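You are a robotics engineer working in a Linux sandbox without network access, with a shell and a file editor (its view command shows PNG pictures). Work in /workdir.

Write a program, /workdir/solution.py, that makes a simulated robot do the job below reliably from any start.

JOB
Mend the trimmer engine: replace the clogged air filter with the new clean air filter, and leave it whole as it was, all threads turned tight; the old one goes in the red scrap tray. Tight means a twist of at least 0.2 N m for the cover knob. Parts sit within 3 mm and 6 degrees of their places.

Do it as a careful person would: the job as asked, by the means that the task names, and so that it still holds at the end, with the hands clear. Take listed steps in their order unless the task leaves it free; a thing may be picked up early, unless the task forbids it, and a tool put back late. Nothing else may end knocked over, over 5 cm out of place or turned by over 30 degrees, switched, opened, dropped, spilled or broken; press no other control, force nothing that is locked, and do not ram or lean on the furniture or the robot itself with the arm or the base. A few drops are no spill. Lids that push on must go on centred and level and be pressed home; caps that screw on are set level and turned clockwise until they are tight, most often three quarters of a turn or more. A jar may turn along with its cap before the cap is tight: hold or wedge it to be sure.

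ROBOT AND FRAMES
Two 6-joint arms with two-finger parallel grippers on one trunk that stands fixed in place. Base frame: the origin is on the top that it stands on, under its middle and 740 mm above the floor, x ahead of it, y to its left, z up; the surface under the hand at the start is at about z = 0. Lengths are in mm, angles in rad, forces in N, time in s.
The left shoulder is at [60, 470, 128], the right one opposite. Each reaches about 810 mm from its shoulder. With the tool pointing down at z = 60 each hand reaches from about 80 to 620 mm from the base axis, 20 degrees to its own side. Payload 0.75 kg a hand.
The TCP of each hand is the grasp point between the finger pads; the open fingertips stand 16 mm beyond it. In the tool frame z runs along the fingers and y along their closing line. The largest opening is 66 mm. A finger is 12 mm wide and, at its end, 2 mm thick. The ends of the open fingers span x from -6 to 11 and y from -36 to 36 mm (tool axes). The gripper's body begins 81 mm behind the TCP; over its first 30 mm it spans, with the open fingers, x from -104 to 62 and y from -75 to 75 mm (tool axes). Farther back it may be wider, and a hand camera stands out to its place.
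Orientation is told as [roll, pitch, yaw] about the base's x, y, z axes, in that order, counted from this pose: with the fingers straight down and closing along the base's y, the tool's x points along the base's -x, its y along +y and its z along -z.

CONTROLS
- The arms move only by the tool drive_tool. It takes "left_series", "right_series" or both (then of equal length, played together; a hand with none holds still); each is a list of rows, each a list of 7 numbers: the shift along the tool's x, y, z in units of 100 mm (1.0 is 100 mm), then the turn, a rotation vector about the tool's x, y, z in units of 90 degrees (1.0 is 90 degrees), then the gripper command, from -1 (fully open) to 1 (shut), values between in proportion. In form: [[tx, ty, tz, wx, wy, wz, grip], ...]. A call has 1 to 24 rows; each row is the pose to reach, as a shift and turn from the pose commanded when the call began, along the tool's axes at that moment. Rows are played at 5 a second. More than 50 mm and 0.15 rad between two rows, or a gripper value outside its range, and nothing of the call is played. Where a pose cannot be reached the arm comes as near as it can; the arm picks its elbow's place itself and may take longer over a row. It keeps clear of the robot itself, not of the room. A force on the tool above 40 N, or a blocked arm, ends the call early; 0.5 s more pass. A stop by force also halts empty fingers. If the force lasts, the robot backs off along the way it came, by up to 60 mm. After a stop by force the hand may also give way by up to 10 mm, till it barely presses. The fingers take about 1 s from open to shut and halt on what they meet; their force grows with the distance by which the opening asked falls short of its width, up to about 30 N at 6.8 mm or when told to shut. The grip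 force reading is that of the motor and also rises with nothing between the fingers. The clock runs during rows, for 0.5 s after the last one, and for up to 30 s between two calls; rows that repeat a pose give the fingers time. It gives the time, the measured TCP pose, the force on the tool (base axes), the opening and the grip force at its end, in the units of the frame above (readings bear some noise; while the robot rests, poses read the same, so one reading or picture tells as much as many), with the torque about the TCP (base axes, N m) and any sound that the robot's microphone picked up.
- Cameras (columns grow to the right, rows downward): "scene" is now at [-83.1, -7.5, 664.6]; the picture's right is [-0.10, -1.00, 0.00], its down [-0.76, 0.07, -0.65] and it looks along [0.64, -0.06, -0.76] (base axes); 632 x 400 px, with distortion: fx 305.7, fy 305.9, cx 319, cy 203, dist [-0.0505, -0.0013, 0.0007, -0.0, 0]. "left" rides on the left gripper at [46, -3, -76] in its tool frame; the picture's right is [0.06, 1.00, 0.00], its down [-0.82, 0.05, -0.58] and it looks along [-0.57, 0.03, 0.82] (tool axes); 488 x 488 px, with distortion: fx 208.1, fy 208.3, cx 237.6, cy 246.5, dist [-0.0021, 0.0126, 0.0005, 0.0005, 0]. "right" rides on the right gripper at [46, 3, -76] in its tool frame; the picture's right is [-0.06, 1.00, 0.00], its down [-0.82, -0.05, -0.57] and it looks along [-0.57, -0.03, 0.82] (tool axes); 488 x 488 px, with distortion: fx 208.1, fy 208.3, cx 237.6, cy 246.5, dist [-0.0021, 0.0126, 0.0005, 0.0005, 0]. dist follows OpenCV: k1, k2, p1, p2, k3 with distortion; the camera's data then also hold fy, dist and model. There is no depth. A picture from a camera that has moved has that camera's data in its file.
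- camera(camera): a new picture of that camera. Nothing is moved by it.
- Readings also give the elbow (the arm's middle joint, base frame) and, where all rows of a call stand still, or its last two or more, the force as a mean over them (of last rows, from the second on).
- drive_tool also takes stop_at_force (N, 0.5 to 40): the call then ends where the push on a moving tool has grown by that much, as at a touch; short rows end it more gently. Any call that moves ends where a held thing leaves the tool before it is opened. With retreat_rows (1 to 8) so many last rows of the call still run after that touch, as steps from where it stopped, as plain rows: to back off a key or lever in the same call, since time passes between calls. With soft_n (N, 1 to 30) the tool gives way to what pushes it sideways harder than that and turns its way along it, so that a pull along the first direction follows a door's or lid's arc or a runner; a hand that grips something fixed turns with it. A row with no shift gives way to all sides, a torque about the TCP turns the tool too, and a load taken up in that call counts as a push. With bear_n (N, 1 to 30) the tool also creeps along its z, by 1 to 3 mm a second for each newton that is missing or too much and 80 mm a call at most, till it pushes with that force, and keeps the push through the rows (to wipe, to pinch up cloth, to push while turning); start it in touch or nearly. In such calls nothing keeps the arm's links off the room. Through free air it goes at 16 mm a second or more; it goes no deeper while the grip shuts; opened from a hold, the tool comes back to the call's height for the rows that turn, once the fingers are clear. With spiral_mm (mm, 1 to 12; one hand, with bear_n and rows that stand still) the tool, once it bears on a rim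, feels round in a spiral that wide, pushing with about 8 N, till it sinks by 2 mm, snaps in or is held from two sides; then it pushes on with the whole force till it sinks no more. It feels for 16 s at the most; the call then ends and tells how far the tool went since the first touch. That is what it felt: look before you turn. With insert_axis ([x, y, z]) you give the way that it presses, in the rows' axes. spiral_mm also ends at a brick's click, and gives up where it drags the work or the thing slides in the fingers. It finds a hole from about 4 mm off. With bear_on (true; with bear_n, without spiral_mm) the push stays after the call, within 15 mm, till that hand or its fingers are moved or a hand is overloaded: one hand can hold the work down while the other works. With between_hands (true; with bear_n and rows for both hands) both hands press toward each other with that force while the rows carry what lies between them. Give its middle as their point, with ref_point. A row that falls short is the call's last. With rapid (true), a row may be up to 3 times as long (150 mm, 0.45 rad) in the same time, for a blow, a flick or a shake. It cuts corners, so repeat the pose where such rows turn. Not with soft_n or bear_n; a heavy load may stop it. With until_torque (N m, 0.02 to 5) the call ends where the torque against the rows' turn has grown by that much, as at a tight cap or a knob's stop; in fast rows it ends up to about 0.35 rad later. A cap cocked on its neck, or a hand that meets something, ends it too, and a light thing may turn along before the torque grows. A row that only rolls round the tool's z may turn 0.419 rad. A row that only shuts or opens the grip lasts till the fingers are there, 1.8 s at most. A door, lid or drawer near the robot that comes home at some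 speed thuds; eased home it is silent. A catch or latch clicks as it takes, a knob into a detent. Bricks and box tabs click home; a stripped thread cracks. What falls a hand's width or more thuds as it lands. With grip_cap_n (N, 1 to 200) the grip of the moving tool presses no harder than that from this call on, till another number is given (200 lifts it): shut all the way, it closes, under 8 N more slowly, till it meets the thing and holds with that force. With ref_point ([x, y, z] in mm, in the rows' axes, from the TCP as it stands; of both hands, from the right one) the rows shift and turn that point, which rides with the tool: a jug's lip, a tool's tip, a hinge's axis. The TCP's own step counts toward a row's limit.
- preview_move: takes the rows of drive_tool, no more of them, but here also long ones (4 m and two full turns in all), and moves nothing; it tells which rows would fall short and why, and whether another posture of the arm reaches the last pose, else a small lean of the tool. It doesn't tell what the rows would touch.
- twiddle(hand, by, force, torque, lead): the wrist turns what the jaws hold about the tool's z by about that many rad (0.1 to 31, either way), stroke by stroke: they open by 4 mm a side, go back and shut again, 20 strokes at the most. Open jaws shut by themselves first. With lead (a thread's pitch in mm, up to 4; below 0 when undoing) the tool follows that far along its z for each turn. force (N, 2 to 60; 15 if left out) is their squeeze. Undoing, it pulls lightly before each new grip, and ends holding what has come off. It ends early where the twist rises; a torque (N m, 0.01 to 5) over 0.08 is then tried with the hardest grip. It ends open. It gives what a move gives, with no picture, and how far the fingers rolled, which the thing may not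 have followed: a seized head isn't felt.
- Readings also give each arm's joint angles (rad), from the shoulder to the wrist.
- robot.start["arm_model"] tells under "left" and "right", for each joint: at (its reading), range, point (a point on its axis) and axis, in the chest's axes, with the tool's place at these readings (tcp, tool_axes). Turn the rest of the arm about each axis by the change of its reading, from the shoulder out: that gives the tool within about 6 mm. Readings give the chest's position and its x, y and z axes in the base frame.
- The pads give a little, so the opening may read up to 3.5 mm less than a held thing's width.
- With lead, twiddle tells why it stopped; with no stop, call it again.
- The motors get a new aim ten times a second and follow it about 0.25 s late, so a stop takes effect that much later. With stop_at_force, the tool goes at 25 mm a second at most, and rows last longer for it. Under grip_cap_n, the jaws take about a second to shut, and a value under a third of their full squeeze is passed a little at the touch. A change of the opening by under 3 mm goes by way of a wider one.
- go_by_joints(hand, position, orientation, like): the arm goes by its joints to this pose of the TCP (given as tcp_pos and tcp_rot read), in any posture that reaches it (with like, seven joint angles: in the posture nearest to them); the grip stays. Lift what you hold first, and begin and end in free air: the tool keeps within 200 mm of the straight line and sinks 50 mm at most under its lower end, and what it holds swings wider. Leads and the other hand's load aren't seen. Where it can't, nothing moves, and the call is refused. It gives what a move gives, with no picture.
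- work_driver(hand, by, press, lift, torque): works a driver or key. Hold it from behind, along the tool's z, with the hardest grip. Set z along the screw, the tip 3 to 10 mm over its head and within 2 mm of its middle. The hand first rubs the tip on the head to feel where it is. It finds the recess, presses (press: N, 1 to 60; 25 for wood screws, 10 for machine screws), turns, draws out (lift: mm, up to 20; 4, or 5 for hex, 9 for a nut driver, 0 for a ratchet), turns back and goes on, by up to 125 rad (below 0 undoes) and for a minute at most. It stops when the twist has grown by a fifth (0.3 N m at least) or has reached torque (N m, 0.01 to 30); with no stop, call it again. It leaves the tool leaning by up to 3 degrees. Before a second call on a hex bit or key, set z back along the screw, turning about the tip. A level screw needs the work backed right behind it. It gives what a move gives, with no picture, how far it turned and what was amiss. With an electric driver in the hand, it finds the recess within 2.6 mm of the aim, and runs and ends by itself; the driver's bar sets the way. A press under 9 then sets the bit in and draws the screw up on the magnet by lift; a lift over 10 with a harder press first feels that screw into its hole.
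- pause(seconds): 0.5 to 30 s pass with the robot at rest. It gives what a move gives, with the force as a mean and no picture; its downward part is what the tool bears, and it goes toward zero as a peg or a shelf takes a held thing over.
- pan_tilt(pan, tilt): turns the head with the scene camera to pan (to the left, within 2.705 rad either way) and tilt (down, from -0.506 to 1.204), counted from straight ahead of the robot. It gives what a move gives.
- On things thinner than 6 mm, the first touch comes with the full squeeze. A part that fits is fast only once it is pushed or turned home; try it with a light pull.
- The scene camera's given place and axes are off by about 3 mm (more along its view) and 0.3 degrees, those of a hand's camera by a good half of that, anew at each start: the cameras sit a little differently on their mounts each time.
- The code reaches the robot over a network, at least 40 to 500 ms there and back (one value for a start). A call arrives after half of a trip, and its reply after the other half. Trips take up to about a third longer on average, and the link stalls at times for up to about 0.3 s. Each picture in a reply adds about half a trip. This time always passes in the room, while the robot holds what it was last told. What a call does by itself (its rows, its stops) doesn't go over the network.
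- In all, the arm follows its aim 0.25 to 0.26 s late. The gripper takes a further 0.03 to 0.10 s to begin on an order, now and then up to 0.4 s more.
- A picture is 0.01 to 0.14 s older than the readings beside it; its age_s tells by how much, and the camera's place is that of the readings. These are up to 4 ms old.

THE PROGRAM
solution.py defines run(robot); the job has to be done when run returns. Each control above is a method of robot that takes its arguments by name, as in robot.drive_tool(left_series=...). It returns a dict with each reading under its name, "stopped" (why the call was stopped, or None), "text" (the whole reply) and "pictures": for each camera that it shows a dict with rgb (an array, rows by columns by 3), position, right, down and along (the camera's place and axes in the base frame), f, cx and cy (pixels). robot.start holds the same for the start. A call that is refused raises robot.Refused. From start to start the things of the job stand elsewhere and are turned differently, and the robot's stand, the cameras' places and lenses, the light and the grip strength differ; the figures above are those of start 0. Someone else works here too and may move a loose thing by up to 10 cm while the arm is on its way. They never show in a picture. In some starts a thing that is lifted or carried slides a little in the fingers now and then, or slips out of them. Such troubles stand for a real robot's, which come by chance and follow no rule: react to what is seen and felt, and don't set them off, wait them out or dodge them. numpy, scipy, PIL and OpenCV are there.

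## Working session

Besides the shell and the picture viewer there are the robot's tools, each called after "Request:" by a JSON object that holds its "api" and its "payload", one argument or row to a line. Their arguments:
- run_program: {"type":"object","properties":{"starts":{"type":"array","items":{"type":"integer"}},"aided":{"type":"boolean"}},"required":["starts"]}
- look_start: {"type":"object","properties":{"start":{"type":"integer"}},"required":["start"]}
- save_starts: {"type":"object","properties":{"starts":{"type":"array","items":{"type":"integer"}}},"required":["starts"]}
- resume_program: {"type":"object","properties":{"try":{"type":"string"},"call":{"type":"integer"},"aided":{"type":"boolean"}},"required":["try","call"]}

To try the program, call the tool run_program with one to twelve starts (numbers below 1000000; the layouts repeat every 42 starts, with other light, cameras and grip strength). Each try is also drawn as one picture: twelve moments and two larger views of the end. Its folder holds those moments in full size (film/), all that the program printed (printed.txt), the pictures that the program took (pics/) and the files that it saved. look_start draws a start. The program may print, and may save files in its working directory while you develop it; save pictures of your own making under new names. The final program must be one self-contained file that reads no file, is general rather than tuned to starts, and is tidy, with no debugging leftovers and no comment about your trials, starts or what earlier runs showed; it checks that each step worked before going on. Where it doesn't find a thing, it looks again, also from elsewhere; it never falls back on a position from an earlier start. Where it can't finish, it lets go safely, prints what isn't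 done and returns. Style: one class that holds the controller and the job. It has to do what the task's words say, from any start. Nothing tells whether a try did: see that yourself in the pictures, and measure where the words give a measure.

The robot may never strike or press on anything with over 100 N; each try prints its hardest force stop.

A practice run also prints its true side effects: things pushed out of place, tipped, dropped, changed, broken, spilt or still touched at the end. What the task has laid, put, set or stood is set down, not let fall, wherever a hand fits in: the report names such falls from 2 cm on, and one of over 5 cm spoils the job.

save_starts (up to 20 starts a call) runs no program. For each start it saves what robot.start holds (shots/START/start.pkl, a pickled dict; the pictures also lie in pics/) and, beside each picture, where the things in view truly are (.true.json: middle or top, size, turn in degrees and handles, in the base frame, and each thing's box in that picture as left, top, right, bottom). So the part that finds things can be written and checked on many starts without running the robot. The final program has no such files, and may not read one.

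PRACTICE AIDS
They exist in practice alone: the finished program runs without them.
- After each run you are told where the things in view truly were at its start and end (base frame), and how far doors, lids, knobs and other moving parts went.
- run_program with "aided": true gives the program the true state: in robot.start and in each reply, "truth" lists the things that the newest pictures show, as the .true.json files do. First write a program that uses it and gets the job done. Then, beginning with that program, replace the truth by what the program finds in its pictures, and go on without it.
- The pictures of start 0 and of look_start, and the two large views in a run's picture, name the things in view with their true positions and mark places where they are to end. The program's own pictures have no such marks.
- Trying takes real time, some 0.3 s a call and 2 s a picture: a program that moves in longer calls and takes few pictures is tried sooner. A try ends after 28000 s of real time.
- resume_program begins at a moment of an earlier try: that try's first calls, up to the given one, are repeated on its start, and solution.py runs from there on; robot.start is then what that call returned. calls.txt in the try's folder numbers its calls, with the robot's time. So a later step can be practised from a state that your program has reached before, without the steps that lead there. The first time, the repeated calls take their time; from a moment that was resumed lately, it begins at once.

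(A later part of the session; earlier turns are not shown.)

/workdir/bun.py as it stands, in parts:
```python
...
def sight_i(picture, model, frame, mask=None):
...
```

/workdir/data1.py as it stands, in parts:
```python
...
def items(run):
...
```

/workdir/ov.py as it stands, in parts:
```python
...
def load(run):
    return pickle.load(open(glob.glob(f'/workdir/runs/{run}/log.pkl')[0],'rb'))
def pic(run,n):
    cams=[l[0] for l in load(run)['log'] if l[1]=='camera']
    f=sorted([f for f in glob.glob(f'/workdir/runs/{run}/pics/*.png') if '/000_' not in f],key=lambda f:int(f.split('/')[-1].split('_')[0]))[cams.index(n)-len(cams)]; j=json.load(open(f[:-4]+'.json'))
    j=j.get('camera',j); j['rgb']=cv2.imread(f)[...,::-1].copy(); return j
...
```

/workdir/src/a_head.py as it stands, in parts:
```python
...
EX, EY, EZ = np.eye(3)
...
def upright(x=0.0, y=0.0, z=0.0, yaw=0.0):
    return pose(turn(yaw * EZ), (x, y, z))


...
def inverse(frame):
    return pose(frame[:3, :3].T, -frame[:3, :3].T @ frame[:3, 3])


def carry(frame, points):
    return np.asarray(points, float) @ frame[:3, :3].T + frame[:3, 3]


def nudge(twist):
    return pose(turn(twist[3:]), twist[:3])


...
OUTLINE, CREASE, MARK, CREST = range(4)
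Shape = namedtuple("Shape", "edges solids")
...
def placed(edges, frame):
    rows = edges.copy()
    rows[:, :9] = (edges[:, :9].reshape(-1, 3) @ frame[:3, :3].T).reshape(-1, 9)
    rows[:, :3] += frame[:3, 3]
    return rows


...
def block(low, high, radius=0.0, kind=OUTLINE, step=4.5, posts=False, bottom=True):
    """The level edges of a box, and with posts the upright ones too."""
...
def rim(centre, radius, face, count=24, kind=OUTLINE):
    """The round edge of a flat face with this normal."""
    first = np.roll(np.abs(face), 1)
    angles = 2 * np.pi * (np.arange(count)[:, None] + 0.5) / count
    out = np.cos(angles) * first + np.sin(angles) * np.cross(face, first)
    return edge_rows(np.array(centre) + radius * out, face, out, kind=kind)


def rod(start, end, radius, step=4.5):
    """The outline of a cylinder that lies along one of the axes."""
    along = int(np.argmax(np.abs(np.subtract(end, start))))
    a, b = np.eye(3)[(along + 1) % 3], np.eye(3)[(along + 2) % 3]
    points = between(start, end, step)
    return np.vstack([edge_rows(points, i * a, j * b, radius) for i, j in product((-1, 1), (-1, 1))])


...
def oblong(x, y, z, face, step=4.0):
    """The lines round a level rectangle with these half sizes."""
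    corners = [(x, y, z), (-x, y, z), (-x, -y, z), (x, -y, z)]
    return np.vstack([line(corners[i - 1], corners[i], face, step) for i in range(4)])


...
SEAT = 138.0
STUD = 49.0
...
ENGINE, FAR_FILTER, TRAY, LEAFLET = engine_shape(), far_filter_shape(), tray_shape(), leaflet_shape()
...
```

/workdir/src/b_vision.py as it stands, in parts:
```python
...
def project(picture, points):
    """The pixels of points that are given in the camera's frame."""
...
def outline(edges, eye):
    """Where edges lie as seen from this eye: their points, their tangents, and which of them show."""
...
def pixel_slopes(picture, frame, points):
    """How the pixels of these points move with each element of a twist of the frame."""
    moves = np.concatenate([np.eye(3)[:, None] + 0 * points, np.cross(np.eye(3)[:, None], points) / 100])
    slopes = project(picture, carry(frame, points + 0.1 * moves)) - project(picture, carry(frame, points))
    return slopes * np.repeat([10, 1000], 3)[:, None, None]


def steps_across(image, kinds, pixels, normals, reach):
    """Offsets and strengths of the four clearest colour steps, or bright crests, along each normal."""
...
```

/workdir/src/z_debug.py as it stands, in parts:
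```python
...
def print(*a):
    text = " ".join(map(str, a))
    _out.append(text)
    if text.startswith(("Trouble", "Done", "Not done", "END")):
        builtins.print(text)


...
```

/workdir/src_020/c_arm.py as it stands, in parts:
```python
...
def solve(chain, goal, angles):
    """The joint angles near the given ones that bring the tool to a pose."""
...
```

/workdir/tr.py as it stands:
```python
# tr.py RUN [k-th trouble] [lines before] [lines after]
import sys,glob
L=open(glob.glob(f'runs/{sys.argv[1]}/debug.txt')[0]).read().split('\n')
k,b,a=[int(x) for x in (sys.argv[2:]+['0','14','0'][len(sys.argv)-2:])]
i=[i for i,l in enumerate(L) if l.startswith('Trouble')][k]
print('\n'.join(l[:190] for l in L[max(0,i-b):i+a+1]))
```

```bash
cd /workdir; cat em3.py | head -70; cat em5.py | head -30; cat em2.py | head -50
```

```text
from bun import *
import time
V=pickle.load(open('EV2.pkl','rb'))
def fixed(f,n):
    pass
import builtins
def build(p,state=''):
    label = [(p['lx0'], p['ly0'], p['lz']), (p['lx1'], p['ly0'], p['lz']), (p['lx1'], p['ly1'], p['lz']), (p['lx0'], p['ly1'], p['lz'])]
    fuel_cap = np.vstack([rim((0, 0, 0), p['fr'], EZ), rim((0, 0, -p['fh']), p['fr'], -EZ), rod((0, 0, -p['fh']), (0, 0, 0), p['fr'])])
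    edges = [line(label[i - 1], label[i]) for i in range(4)] + [
        placed(fuel_cap, pose(turn(p['fa'] * EX), (p['fx'], p['fy'], p['fz']))),
        block((p['hx0'], p['hy0'], p['hz0']), (p['hx1'], p['hy1'], p['hz1']), p['hr']),
        block((p['bx0'], p['by0'], 0), (p['bx1'], p['by1'], 9.8), step=8),
        block((p['tx0'], p['ty0'], p['tz0']), (p['tx1'], p['ty1'], p['tz1']), p['tr'], step=6),
        block((p['ax0'], p['ay0'], p['az0']), (p['ax1'], p['ay1'], p['az1']), p['ar']),
        rod((126, p['gy'], p['gz']), (164, p['gy'], p['gz']), p['gr']),
        rod((20, p['cy'], p['cz']), (115, p['cy'], p['cz']), p['cr'], 5),
        rod((-64.5, p['sy'], p['sz']), (-47.5, p['sy'], p['sz']), p['sr']),
        rim((p['sx'], p['sy'], p['sz']), p['sr'], -EX, 20),
        rod((p['ux'], p['uy'], 160), (p['ux'], p['uy'], SEAT + STUD - 1), p['ur'], 2.5)]
    return Shape(placed(np.vstack(edges),upright(z=-SEAT)),ENGINE.solids)
P=dict(lx0=70.7,lx1=118.3,ly0=-16,ly1=3.8,lz=184.1,fr=17.4,fh=12.7,fa=.81,fx=102.4,fy=-70.1,fz=58.7,hx0=58.2,hy0=-28.3,hz0=164,hx1=128.9,hy1=68.6,hz1=183.6,hr=8.2,
 bx0=-37.4,by0=-62.9,bx1=141.5,by1=74.5,tx0=-35,ty0=-66.8,tz0=8.2,tx1=142.8,ty1=78.9,tz1=55.9,tr=16.2,ax0=-30.9,ay0=-48.2,az0=111.6,ax1=30.9,ay1=48.2,az1=138,ar=3.1,gy=-42.1,gz=135,gr=6.9,cy=5.8,cz=91.5,cr=40,sy=5.8,sz=91.5,sr=14.8,sx=-64.5,ux=0,uy=0,ur=3.1)
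def run(V,build,par,prior,sigs):
    keys=list(par); P0=dict(par); par=dict(par); pr=np.array([prior.get(k,3) for k in keys])
    for sg in sigs:
        S=np.diag(1/pr**2); b=-S@np.array([par[k]-P0[k] for k in keys]); keep=[]
        base=build(par); Ms=[build({**par,k:par[k]+.002}) for k in keys]
        D=[None if len(m.edges)!=len(base.edges) else np.abs(m.edges-base.edges).max(1)>0 for m in Ms]
        for c in V:
            rest=Shape(*c['rest']); sh=Shape(np.vstack([base.edges,rest.edges]),np.vstack([base.solids,rest.solids])); T=c['T']; eye=inverse(T)[:3,3]
            i,X,uv,n=sight_i(c,sh,T,np.unpackbits(c['mask']).reshape(488,488)); off,g=steps_across(c['rgb'].astype(np.float32),sh.edges[i,10],uv,n,int(2*sg+2))
            J=np.sum(pixel_slopes(c,T,X)*n,2).T; Jp=np.zeros((len(i),len(keys))); own=np.flatnonzero(i<len(base.edges))
            for j,(m,d) in enumerate(zip(Ms,D)):
                if d is None: continue
                o=own[d[i[own]]]
                if len(o): Jp[o,j]=np.sum((project(c,carry(T,outline(m.edges[i[o]],eye)[0]))-uv[o])*n[o],1)/.002
            w0=g**2/(g**2+10**2); w=w0*np.exp(-off**2/(2*sg*sg)); w/=w.sum(1,keepdims=True)+.15; ws=w.sum(1)[:,None]; r=(w*off).sum(1)
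            A=J.T@(J*ws)+np.diag([.05]*3+[2000]*3); jr=J.T@r
            Bm=J.T@(Jp*ws); Ai=np.linalg.inv(A)
            S=S+Jp.T@(Jp*ws)-Bm.T@Ai@Bm; b=b+Jp.T@r-Bm.T@Ai@jr; keep.append((Ai,Bm,jr)); c['s']=(w0*np.exp(-off**2/2)).max(1).mean()
        d=np.linalg.solve(S,b)*1.2
        for k,x in zip(keys,d): par[k]+=x
        for c,(Ai,Bm,jr) in zip(V,keep): c['T']=c['T']@nudge(Ai@(jr*1.2-Bm@d))
        print(round(np.mean([c['s'] for c in V]),3),end=' ',flush=True)
    sd=np.sqrt(np.diag(np.linalg.inv(S)))
    print('\n'+' '.join(f'{k}={par[k]:.1f}[{par[k]-P0[k]:+.1f}]' for k,s in zip(keys,sd)))
    return {k:float(v) for k,v in par.items()}
if __name__=='__main__':
    par=run(V,build,P,dict(ux=.01,uy=.01,fa=.05,lz=.02,az1=.02),(2,2,1.5,1.5,1.3,1.3,.9,.9,.9,.7,.7,.7,.7,.7))
    pickle.dump((par,[c['T'] for c in V]),open('EP.pkl','wb'))
    import collections
    R=collections.defaultdict(list)
    for c in V: R[c['tag'].split(':')[0]].append((c['s0'],c['s']))
    for k,v in R.items(): print(k,np.mean(v,0).round(2),np.min(v,0).round(2),end=' | ')
# how often is the tracked pose a poor local optimum?
from ov import *
import os,time
N0=854
out=[]
for run in sorted(os.listdir('runs')):
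    if run[:3] not in('019','020'): continue
    L=load(run); first={}
    for t in L['traces']:
        if t['name']!='engine' or t['fit'][2]<40: continue
        sd=np.sqrt(np.diag(t['spread']))
        if sd[3:5].max()<0.015: continue
        c=pic(run,t['n']); mask=mask_of(t); m=Shape(np.vstack([ENGINE.edges,t['model'][0][N0:]]),np.vstack([ENGINE.solids,t['model'][1][11:]]))
        t0=time.time(); f=track(c,m,t['prior'],t['spread'],mask); dt=time.time()-t0
        rng=np.random.default_rng(1); best=f
        for k in range(40):
            g=fit_edges(c,m,t['prior'],t['spread'],mask,twist_of(inverse(t['prior'])@best.frame)+rng.normal(size=6)*(2,2,3,.03,.03,.02))
            if g.support>best.support: best=g
        tw=twist_of(inverse(f.frame)@best.frame)
        print(run,t['n'],t['side'][0],'was %.2f now %.2f gold %.2f n %d'%(t['fit'][1],f.support,best.support,f.count),tw[:3].round(1),np.degrees(tw[3:]).round(1),'%.2fs'%dt)
from bun import *
EV=pickle.load(open('EV.pkl','rb'))
V=[]
for run,t in EV:
    c=pic(run,t['n']); c.update(T=t['fit'][0],mask=mask_of(t),tag=f"{run}:{t['n']}",rest=Shape(t['model'][0][len(ENGINE.edges):],t['model'][1][len(ENGINE.solids):]),s0=t['fit'][1]); V.append(c)
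pickle.dump([{**c,'mask':np.packbits(c['mask']),'rest':tuple(c['rest'])} for c in V],open('EV2.pkl','wb'))
hit=np.zeros(len(ENGINE.edges)); cnt=hit.copy(); offs=[[] for _ in hit]
for c in V:
    m=Shape(ENGINE.edges,np.vstack([ENGINE.solids,c['rest'].solids]))
    i,X,uv,n=sight_i(c,m,c['T'],c['mask'])
    if not len(i): continue
    off,g=steps_across(c['rgb'].astype(np.float32),m.edges[i,10],uv,n,4)
    hit[i]+=(g**2/(g**2+100)*np.exp(-off**2/2)).max(1); cnt[i]+=1
# groups: consecutive with same normals
E=ENGINE.edges; k=0
while k<len(E):
    j=k+1
    while j<len(E) and np.abs(E[j,3:6]-E[k,3:6]).max()<.01 and E[j,9]==E[k,9] and np.linalg.norm(E[j,:3]-E[j-1,:3])<10 and (np.abs(E[j,6:9]-E[k,6:9]).max()<.01 or np.abs(E[j,6:9]-E[j-1,6:9]).max()<.4): j+=1
    if cnt[k:j].sum()>150: print(k,j-k,(E[k,:3]+(0,0,138)).round(),(E[j-1,:3]+(0,0,138)).round(),E[k,3:9].round().astype(int),E[k,9],int(cnt[k:j].sum()),(hit[k:j].sum()/cnt[k:j].sum()).round(2))
    k=j
```

```bash
cd /workdir; rm -f EV.pkl EV2.pkl; cat > em7.py <<'E'
from bun import *
import os
V=[]; rng=np.random.default_rng(0)
for run in sorted(os.listdir('runs')):
    if run[:3] not in('019','020','024'): continue
    L=load(run); n0=854 if run[:3]!='024' else len(ENGINE.edges)
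    ts=[t for t in L['traces'] if t['name']=='engine' and t['fit'][2]>60 and t['fit'][1]>.6 and len(t['model'][0])==n0 and np.linalg.norm(t['fit'][0][:3,3])<220]
    for k in rng.permutation(len(ts))[:9]:
        t=ts[k]; c=pic(run,t['n']); so=t['model'][1][11:]
        c.update(T=t['fit'][0],mask=t['mask'],tag=f"{run}:{t['n']}",solids=so,s0=t['fit'][1]); V.append(c)
print(len(V),sum(len(c['solids']) for c in V))
pickle.dump(V,open('EV3.pkl','wb'))
E
python3 em7.py
cat > em8.py <<'E'
from bun import *
V=pickle.load(open('EV3.pkl','rb'))
def groups(p):
    return dict(
      box=block((p['ax0'], p['ay0'], p['az0']), (p['ax1'], p['ay1'], p['az1']), p['ar']),
      stud=rod((0, 0, 140), (0, 0, SEAT + STUD - 1), p['ur'], 2.5),
      tip=rim((0,0,p['uz']),p['tr'],EZ,12,CREASE),
      lip=block((-p['lx'],-p['ly'],SEAT),(p['lx'],p['ly'],p['lz']),kind=CREASE,bottom=False),
      inner=oblong(p['ix'],p['iy'],p['iz'],EZ),
      ring=rim((0,0,p['rz']),p['rr'],EZ,24,MARK))
old=np.vstack([block((-30.7, -48, 112.5), (30.7, 47.8, SEAT), 2.1),rod((0, 0, 160), (0, 0, SEAT + STUD - 1), 2.8, 2.5)]); old=placed(old,upright(z=-SEAT))
keep=np.array([np.abs(old-e).max(1).min()>1e-6 for e in ENGINE.edges]); REST=ENGINE.edges[keep]
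def build(p):
    return Shape(np.vstack([REST,placed(np.vstack(list(groups(p).values())),upright(z=-SEAT))]),np.vstack([ENGINE.solids,[((-2,-2,0),(2,2,47))]]))
P=dict(ax0=-30.7,ay0=-48,az0=112.5,ax1=30.7,ay1=47.8,az1=138,ar=2.1,ur=2.8,uz=187,tr=2.8,lx=26.5,ly=43.5,lz=142,ix=23.5,iy=39.5,iz=142,rz=160,rr=6.8)
def run(V,par,prior,sigs):
    keys=list(par); P0=dict(par); par=dict(par); pr=np.array([prior.get(k,3) for k in keys])
    for sg in sigs:
        S=np.diag(1/pr**2); b=-S@np.array([par[k]-P0[k] for k in keys]); keep=[]
        base=build(par); Ms=[build({**par,k:par[k]+.002}) for k in keys]; hit=np.zeros(len(base.edges)); cnt=hit.copy()
        D=[None if len(m.edges)!=len(base.edges) else np.abs(m.edges-base.edges).max(1)>0 for m in Ms]
        for c in V:
            sh=Shape(base.edges[:None if len(c['solids']) else -24],np.vstack([base.solids,c['solids']])); T=c['T']; eye=inverse(T)[:3,3]
            i,X,uv,n=sight_i(c,sh,T,np.unpackbits(c['mask']).reshape(488,488)); off,g=steps_across(c['rgb'].astype(np.float32),sh.edges[i,10],uv,n,int(2*sg+2))
            J=np.sum(pixel_slopes(c,T,X)*n,2).T; Jp=np.zeros((len(i),len(keys)))
            for j,(m,d) in enumerate(zip(Ms,D)):
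                if d is None: continue
                o=np.flatnonzero(d[i])
                if len(o): Jp[o,j]=np.sum((project(c,carry(T,outline(m.edges[i[o]],eye)[0]))-uv[o])*n[o],1)/.002
            w0=g**2/(g**2+10**2); w=w0*np.exp(-off**2/(2*sg*sg)); w/=w.sum(1,keepdims=True)+.15; ws=w.sum(1)[:,None]; r=(w*off).sum(1)
            A=J.T@(J*ws)+np.diag([.05]*3+[2000]*3); jr=J.T@r
            Bm=J.T@(Jp*ws); Ai=np.linalg.inv(A)
            S=S+Jp.T@(Jp*ws)-Bm.T@Ai@Bm; b=b+Jp.T@r-Bm.T@Ai@jr; keep.append((Ai,Bm,jr)); h=(w0*np.exp(-off**2/2)).max(1); c['s']=h.mean(); hit[i]+=h; cnt[i]+=1
        d=np.linalg.solve(S,b)*1.2
        for k,x in zip(keys,d): par[k]+=x
        for c,(Ai,Bm,jr) in zip(V,keep): c['T']=c['T']@nudge(Ai@(jr*1.2-Bm@d))
        print(round(np.mean([c['s'] for c in V]),3),end=' ',flush=True)
    print('\n'+' '.join(f'{k}={par[k]:.1f}[{par[k]-P0[k]:+.1f}]' for k in keys))
    k=len(REST); print('rest',hit[:k].sum()/cnt[:k].sum())
    for name,g in groups(par).items():
        if len(g)!=len(groups(P)[name]): print('len changed',name)
        print(name,int(cnt[k:k+len(g)].sum()),(hit[k:k+len(g)].sum()/cnt[k:k+len(g)].sum()).round(2)); k+=len(g)
    return {k:float(v) for k,v in par.items()}
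if __name__=='__main__':
    par=run(V,P,dict(az1=.02),(2,2,1.5,1.5,1.3,1.3,.9,.9,.9,.7,.7,.7,.7,.7,.7,.7))
    pickle.dump((par,[c['T'] for c in V]),open('EP3.pkl','wb'))
E
time python3 em8.py
```

```text
322 186
0.746 0.767 0.763 0.779 0.783 0.79 0.783 0.8 0.802 0.803 0.805 0.806 0.806 0.806 0.806 0.806 
ax0=-31.2[-0.5] ay0=-48.2[-0.2] az0=111.8[-0.7] ax1=31.0[+0.3] ay1=47.9[+0.1] az1=138.0[-0.0] ar=3.6[+1.5] ur=2.9[+0.1] uz=187.9[+0.9] tr=3.2[+0.4] lx=25.8[-0.7] ly=43.4[-0.1] lz=143.3[+1.3] ix=23.9[+0.4] iy=39.3[-0.2] iz=142.4[+0.4] rz=160.2[+0.2] rr=6.8[-0.0]
rest 0.8419652516834899
len changed box
box 8245 0.8
stud 2341 0.71
tip 1349 0.58
len changed lip
lip 6275 0.5
len changed inner
inner 5296 0.74
ring 2396 0.76
real	0m19.622s
user	0m19.635s
sys	0m0.122s
```

```bash
cd /workdir; python3 tr.py 024_start103 0 12 45 | cut -c1-250; echo; python3 tr.py 024_start95 0 8 30 | cut -c1-250
```

```text
    p100 engine/ sup 0.88 n 156 strain 0 [-4.79 -0.25 -4.84] [ 0.69  0.77 -0.53]
      = TE [215.0, 14.0] -130.0
    d101 t181 r to [255.  49. 188.] err [-0.21  0.65 -1.01] [-0.41  0.17 -0.16] F [9.3, 16.8, 3.4] w 62.9 n 3 
    p102 engine/ sup 0.82 n 109 strain 6 [ 0.36 -0.63  0.77] [ 0.6  -0.01  0.44]
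      = TE [215.0, 14.0] -130.0
    d103 t183 r to [255.  49. 162.] err [-0.53 -0.69  0.77] [ 0.1  -0.    0.08] F [8.4, 14.9, 2.4] w 62.9 n 5 
[lift_off right old] n=104 t=184
    d105 t188 r to [255.  49. 219.] err [-0.33 -0.4  -0.42] [-0.16  0.26 -0.01] F [-9.1, -14.7, -6.7] w 44.1 n 12 
    p106 old/right sup 0.77 n 155 strain 1 [ 0.61 -0.89  0.18] [ 0.6  -0.18  0.23]
    p106 engine/ sup 0.91 n 98 strain 1 [-0.22  0.42 -0.51] [0.16 0.02 0.15]
      = old [ 1.29 -1.   56.71] [ 0.74 -0.3 ] yaw 0.2 inhand [-4.44 -0.25  6.09] [-28.    -0.33] TE [215.0, 14.0] -130.0 T old [250.0, 52.0, 205.0] -130.0 0 est [249.73  52.71 205.15]
    ! 107 ['stopped in row 7 (right hand): the held thing left the tool; the commanded pose is now the measured one']
Trouble when trying to put the clogged filter in the red tray: the clogged filter has left the fingers
STEP draw the hands back at n=107 t=190 cpu=19 wall=379
[draw_back ] n=107 t=190
    d109 t195 r to [274. -33. 340.] err [ 3.72  4.15 -8.44] [-0.55 -0.28  0.35] F [-1.8, -2.0, -6.0] w 65.6 n 7 
STEP find the clogged filter at n=109 t=195 cpu=20 wall=385
[search old] n=109 t=195
    d110 t200 r to [ 260. -423.  310.] err [ 0.85 -1.16 -0.51] [-0.52  0.35 -0.21] F [5.9, 1.6, 3.9] w 65.6 n 19 
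    d111 t204 l to [277.  21. 248.] err [-5.91 -0.21  0.56] [-0.55  0.36  0.73] F [-6.3, 13.4, -6.8] w 66.1 n 19 
    wide 0.69 0.67
    p112 engine/ sup 0.69 n 245 strain 1 [-0.34 -0.56 -1.51] [-0.4   0.07 -0.24]
   places [(0.07, array([404., 122.]), -1.6), (0.05, array([418., 121.]), 0.0), (0.05, array([383., 114.]), 1.6), (0.04, array([380., 122.]), 1.6), (0.02, array([ 387., -104.]), 1.6)]
    d113 t210 l to [260. 423. 310.] err [-2.67  0.71 -0.83] [ 0.59  0.01 -0.26] F [4.6, -1.7, 2.1] w 66.1 n 18 
   places [(0.37, array([330., 253.]), 3.1), (0.37, array([330., 203.]), 1.6), (0.33, array([333., 229.]), -1.6), (0.32, array([318., 243.]), -1.6), (0.32, array([354., 262.]), -1.6)]
    d116 t217 r to [367. -76. 260.] err [-1.65  3.44  0.33] [ 0.42  0.14 -0.38] F [-7.5, -10.1, -6.5] w 65.6 n 16 
    p117 engine/ sup 0.85 n 127 strain 3 [1.05 0.14 2.06] [ 0.23 -0.02  0.06]
   places [(0.21, array([ 367., -212.]), -1.6), (0.16, array([ 348., -221.]), 1.6), (0.13, array([ 339., -179.]), 1.6), (0.09, array([ 342., -177.]), -1.6), (0.01, array([ 407., -246.]), -1.
    d118 t226 r to [ 260. -423.  310.] err [ 1.44  3.07 -5.8 ] [ 0.13  1.02 -0.15] F [5.0, 1.7, 4.2] w 65.6 n 16 
    d119 t230 l to [367. 135. 260.] err [-0.8  -1.41 -0.9 ] [-0.31 -0.05  0.24] F [-7.8, 7.6, -5.7] w 66.1 n 13 
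    p120 engine/ sup 0.73 n 169 strain 3 [ 1.53 -2.39  1.44] [ 0.21 -0.04 -0.18]
   places [(0.38, array([465., 149.]), -3.1), (0.25, array([259., 213.]), 1.6), (0.11, array([297., 243.]), -1.6), (0.06, array([422., 188.]), 1.6)]
[visit old] n=120 t=230
    d121 t237 l to [450. 161. 122.] err [ 0.42  1.08 -1.97] [ 0.09 -0.02  0.04] F [0.6, -1.0, 2.9] w 66.1 n 6 
    p122 engine/ sup 0.00 n 0 strain 0 [0. 0. 0.] [0. 0. 0.]
   stances 0.19/171@0.0
   tilted [0.21 0.21 0.21 0.21 0.23 0.22]
    d123 t242 l to [312. 339. 260.] err [-0.92  1.85  0.12] [-0.01 -0.11 -0.3 ] F [5.3, -3.4, 2.2] w 66.1 n 10 
    p124 engine/ sup 0.79 n 44 strain 5 [0.86 1.16 3.8 ] [ 0.44 -0.09  0.01]
   places [(0.48, array([464., 150.]), -0.0), (0.24, array([327., 372.]), 3.1), (0.16, array([237., 290.]), 1.6), (0.15, array([330., 374.]), 1.6), (0.13, array([229., 294.]), 3.1)]
[visit old] n=124 t=242
    d125 t249 l to [449. 163. 123.] err [-1.07 -0.17  1.51] [ 0.13 -0.04  0.13] F [-7.7, 6.3, -2.4] w 66.1 n 10 
    p126 engine/ sup 0.00 n 0 strain 0 [0. 0. 0.] [0. 0. 0.]
   stances 0.19/171@0.0
   tilted [0.19 0.2  0.2  0.21 0.22 0.22]
    d127 t254 l to [260. 423. 310.] err [-0.85  1.85 -0.82] [ 0.35 -0.54  0.09] F [0.1, 0.0, -4.0] w 66.1 n 14 
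    d128 t256 r to [ 314. -292.  260.] err [ 2.07 -1.74 -2.87] [0.21 0.74 0.2 ] F [-4.6, -3.3, -4.0] w 65.6 n 6 
    p129 engine/ sup 0.84 n 39 strain 1 [ 1.74 -2.34 -0.49] [-0.13 -0.11  0.14]
   places [(0.21, array([ 249., -339.]), -1.6), (0.2, array([ 256., -362.]), -3.1), (0.17, array([ 245., -362.]), 3.1), (0.17, array([ 268., -362.]), -3.1), (0.1, array([ 247., -361.]), 1.6)
    d130 t262 r to [ 260. -423.  310.] err [-0.08  1.67 -4.6 ] [-0.2   0.73  0.07] F [4.9, 1.7, 3.5] w 65.6 n 6 
    d131 t266 l to [135. 169. 260.] err [-2.68 -0.37  2.56] [-0.75  0.1   0.29] F [-0.6, 5.4, -2.8] w 66.1 n 13 
    p132 engine/ sup 0.73 n 288 strain 5 [-2.63 -1.9  -4.8 ] [-0.75  0.43  0.21]
   places [(0.08, array([360., 278.]), -3.1), (0.07, array([343., 241.]), -1.6), (0.04, array([368., 288.]), -1.6), (0.02, array([367., 268.]), 1.6), (0.01, array([367., 282.]), 1.6)]
    d133 t273 l to [260. 423. 310.] err [-0.16 -1.67  0.8 ] [ 1.06 -0.02  0.03] F [4.5, -1.4, 4.1] w 66.1 n 13 
    d134 t276 r to [ 135. -169.  260.] err [-0.12 -0.09 -2.24] [ 0.22  0.84 -0.09] F [-1.6, -7.0, -3.2] w 65.6 n 12 
    p135 engine/ sup 0.75 n 221 strain 1 [-0.53  0.87 -0.6 ] [ 0.16 -0.08 -0.15]
   places [(0.25, array([ 178., -264.]), 1.6), (0.13, array([ 177., -242.]), -1.6), (0.08, array([ 159., -281.]), 1.6), (0.01, array([ 375., -297.]), -0.0)]
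Trouble when trying to find the clogged filter: the clogged filter isn't to be seen

    p105 engine/ sup 0.81 n 225 strain 4 [ 0.15  0.57 -0.43] [-0.08 -0.71 -0.16]
      = TE [226.0, 86.0] -63.0
    d106 t180 l to [199. 134. 188.] err [-0.   -1.28  0.16] [ 0.16  0.15 -0.5 ] F [-0.1, -1.7, 3.3] w 62.9 n 3 
    p107 engine/ sup 0.77 n 157 strain 1 [0.12 0.21 0.14] [-0.08 -0.11  0.05]
      = TE [226.0, 86.0] -63.0
    d108 t182 l to [199. 134. 162.] err [ 0.54  1.3  -0.42] [ 0.19 -0.25 -0.55] F [0.5, -1.4, 3.8] w 62.9 n 6 
[lift_off left old] n=109 t=184
    ! 110 ['stopped in row 12 (left hand): the held thing left the tool; the commanded pose is now the measured one']
Trouble when trying to put the clogged filter in the red tray: the clogged filter has left the fingers
STEP draw the hands back at n=110 t=187 cpu=21 wall=373
[draw_back ] n=110 t=187
    d112 t190 l to [201. 135. 277.] err [-0.31  0.8  -2.49] [-0.21 -0.07  0.39] F [-2.3, 7.8, -5.9] w 65.7 n 6 
STEP find the clogged filter at n=112 t=190 cpu=21 wall=378
[search old] n=112 t=190
[visit_stud old] n=112 t=190
    d113 t194 l to [180. 185. 237.] err [-0.22  0.89  1.01] [ 0.13  0.15 -0.08] F [3.4, -6.9, 3.2] w 65.7 n 14 
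    p114 engine/ sup 0.77 n 272 strain 6 [ 0.17 -3.   -0.33] [-0.06 -0.05  0.08]
    p114 old/engine sup 0.68 n 170 strain 0 [0.01 0.54 0.55] [-0.17 -0.01  0.6 ]
      = old [0.01 0.54 0.55] [-0.18 -0.01] yaw 0.4 TE [226.0, 86.0] -63.0 T old [204.0, 135.0, 149.0] -63.0 0 est [201.1  134.32 149.13]
STEP put the clogged filter in the red tray at n=114 t=194 cpu=22 wall=383
[plan old] n=114 t=194
   -> ['left', ([0.0, 0.0, 2.0], 0, [0.0, 0.0]), ([130.0, -110.0, 22.0], 45, [0.0, 0.0]), False] 2.6s
[reach_for left old] n=114 t=194
    d115 t200 l to [201. 134. 237.] err [-1.07 -0.    3.08] [-0.27 -0.09  0.05] F [2.0, -6.3, 3.8] w 65.7 n 15 
    p116 engine/ sup 0.85 n 213 strain 1 [0.23 0.54 0.04] [-0.01  0.16 -0.13]
      = TE [226.0, 86.0] -63.0
    d117 t202 l to [202. 134. 188.] err [-0.96  0.38 -1.26] [ 0.02 -0.07  0.1 ] F [0.9, -1.0, 3.3] w 62.7 n 3 
    p118 engine/ sup 0.89 n 136 strain 2 [-0.13 -0.37  0.44] [-0.14 -0.01  0.05]
      = TE [226.0, 86.0] -63.0
    d119 t204 l to [202. 134. 162.] err [ 1.34 -0.53  0.73] [-0.08  0.29 -0.09] F [0.0, -1.2, 2.8] w 62.7 n 5 
[lift_off left old] n=120 t=206
    d121 t208 l to [203. 134. 216.] err [ 0.18  0.34 -0.59] [ 0.07  0.12 -0.11] F [0.2, -0.6, -5.1] w 44.7 n 12 
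    p122 old/left sup 0.88 n 174 strain 1 [ 1.   -0.53 -0.68] [-0.49  0.54 -0.41]
    p122 engine/ sup 0.89 n 94 strain 1 [-0.09  0.39 -0.15] [ 0.06  0.11 -0.09]
      = old [ 0.78  0.1  55.25] [-0.56  0.54] yaw 0.2 inhand [-2.    0.51  0.93] [0.66 0.57] TE [226.0, 86.0] -63.0 T old [205.0, 134.0, 204.0] -63.0 0 est [201.93 133.03 203.86]
[set_down old] n=122 t=208
    d124 t215 l to [ 128. -109.   58.] err [ 0.46 -3.54  0.32] [ 0.07 -0.17 -0.07] F [0.7, 3.3, 1.3] w 44.7 n 25 
    p125 old/left sup 0.89 n 173 strain 6 [ 0.07 -0.65 -3.05] [3.59 0.08 0.12]
    p125 engine/ sup 0.85 n 12 strain 1 [0.7  0.69 1.15] [-0.   -0.04  0.03]
```

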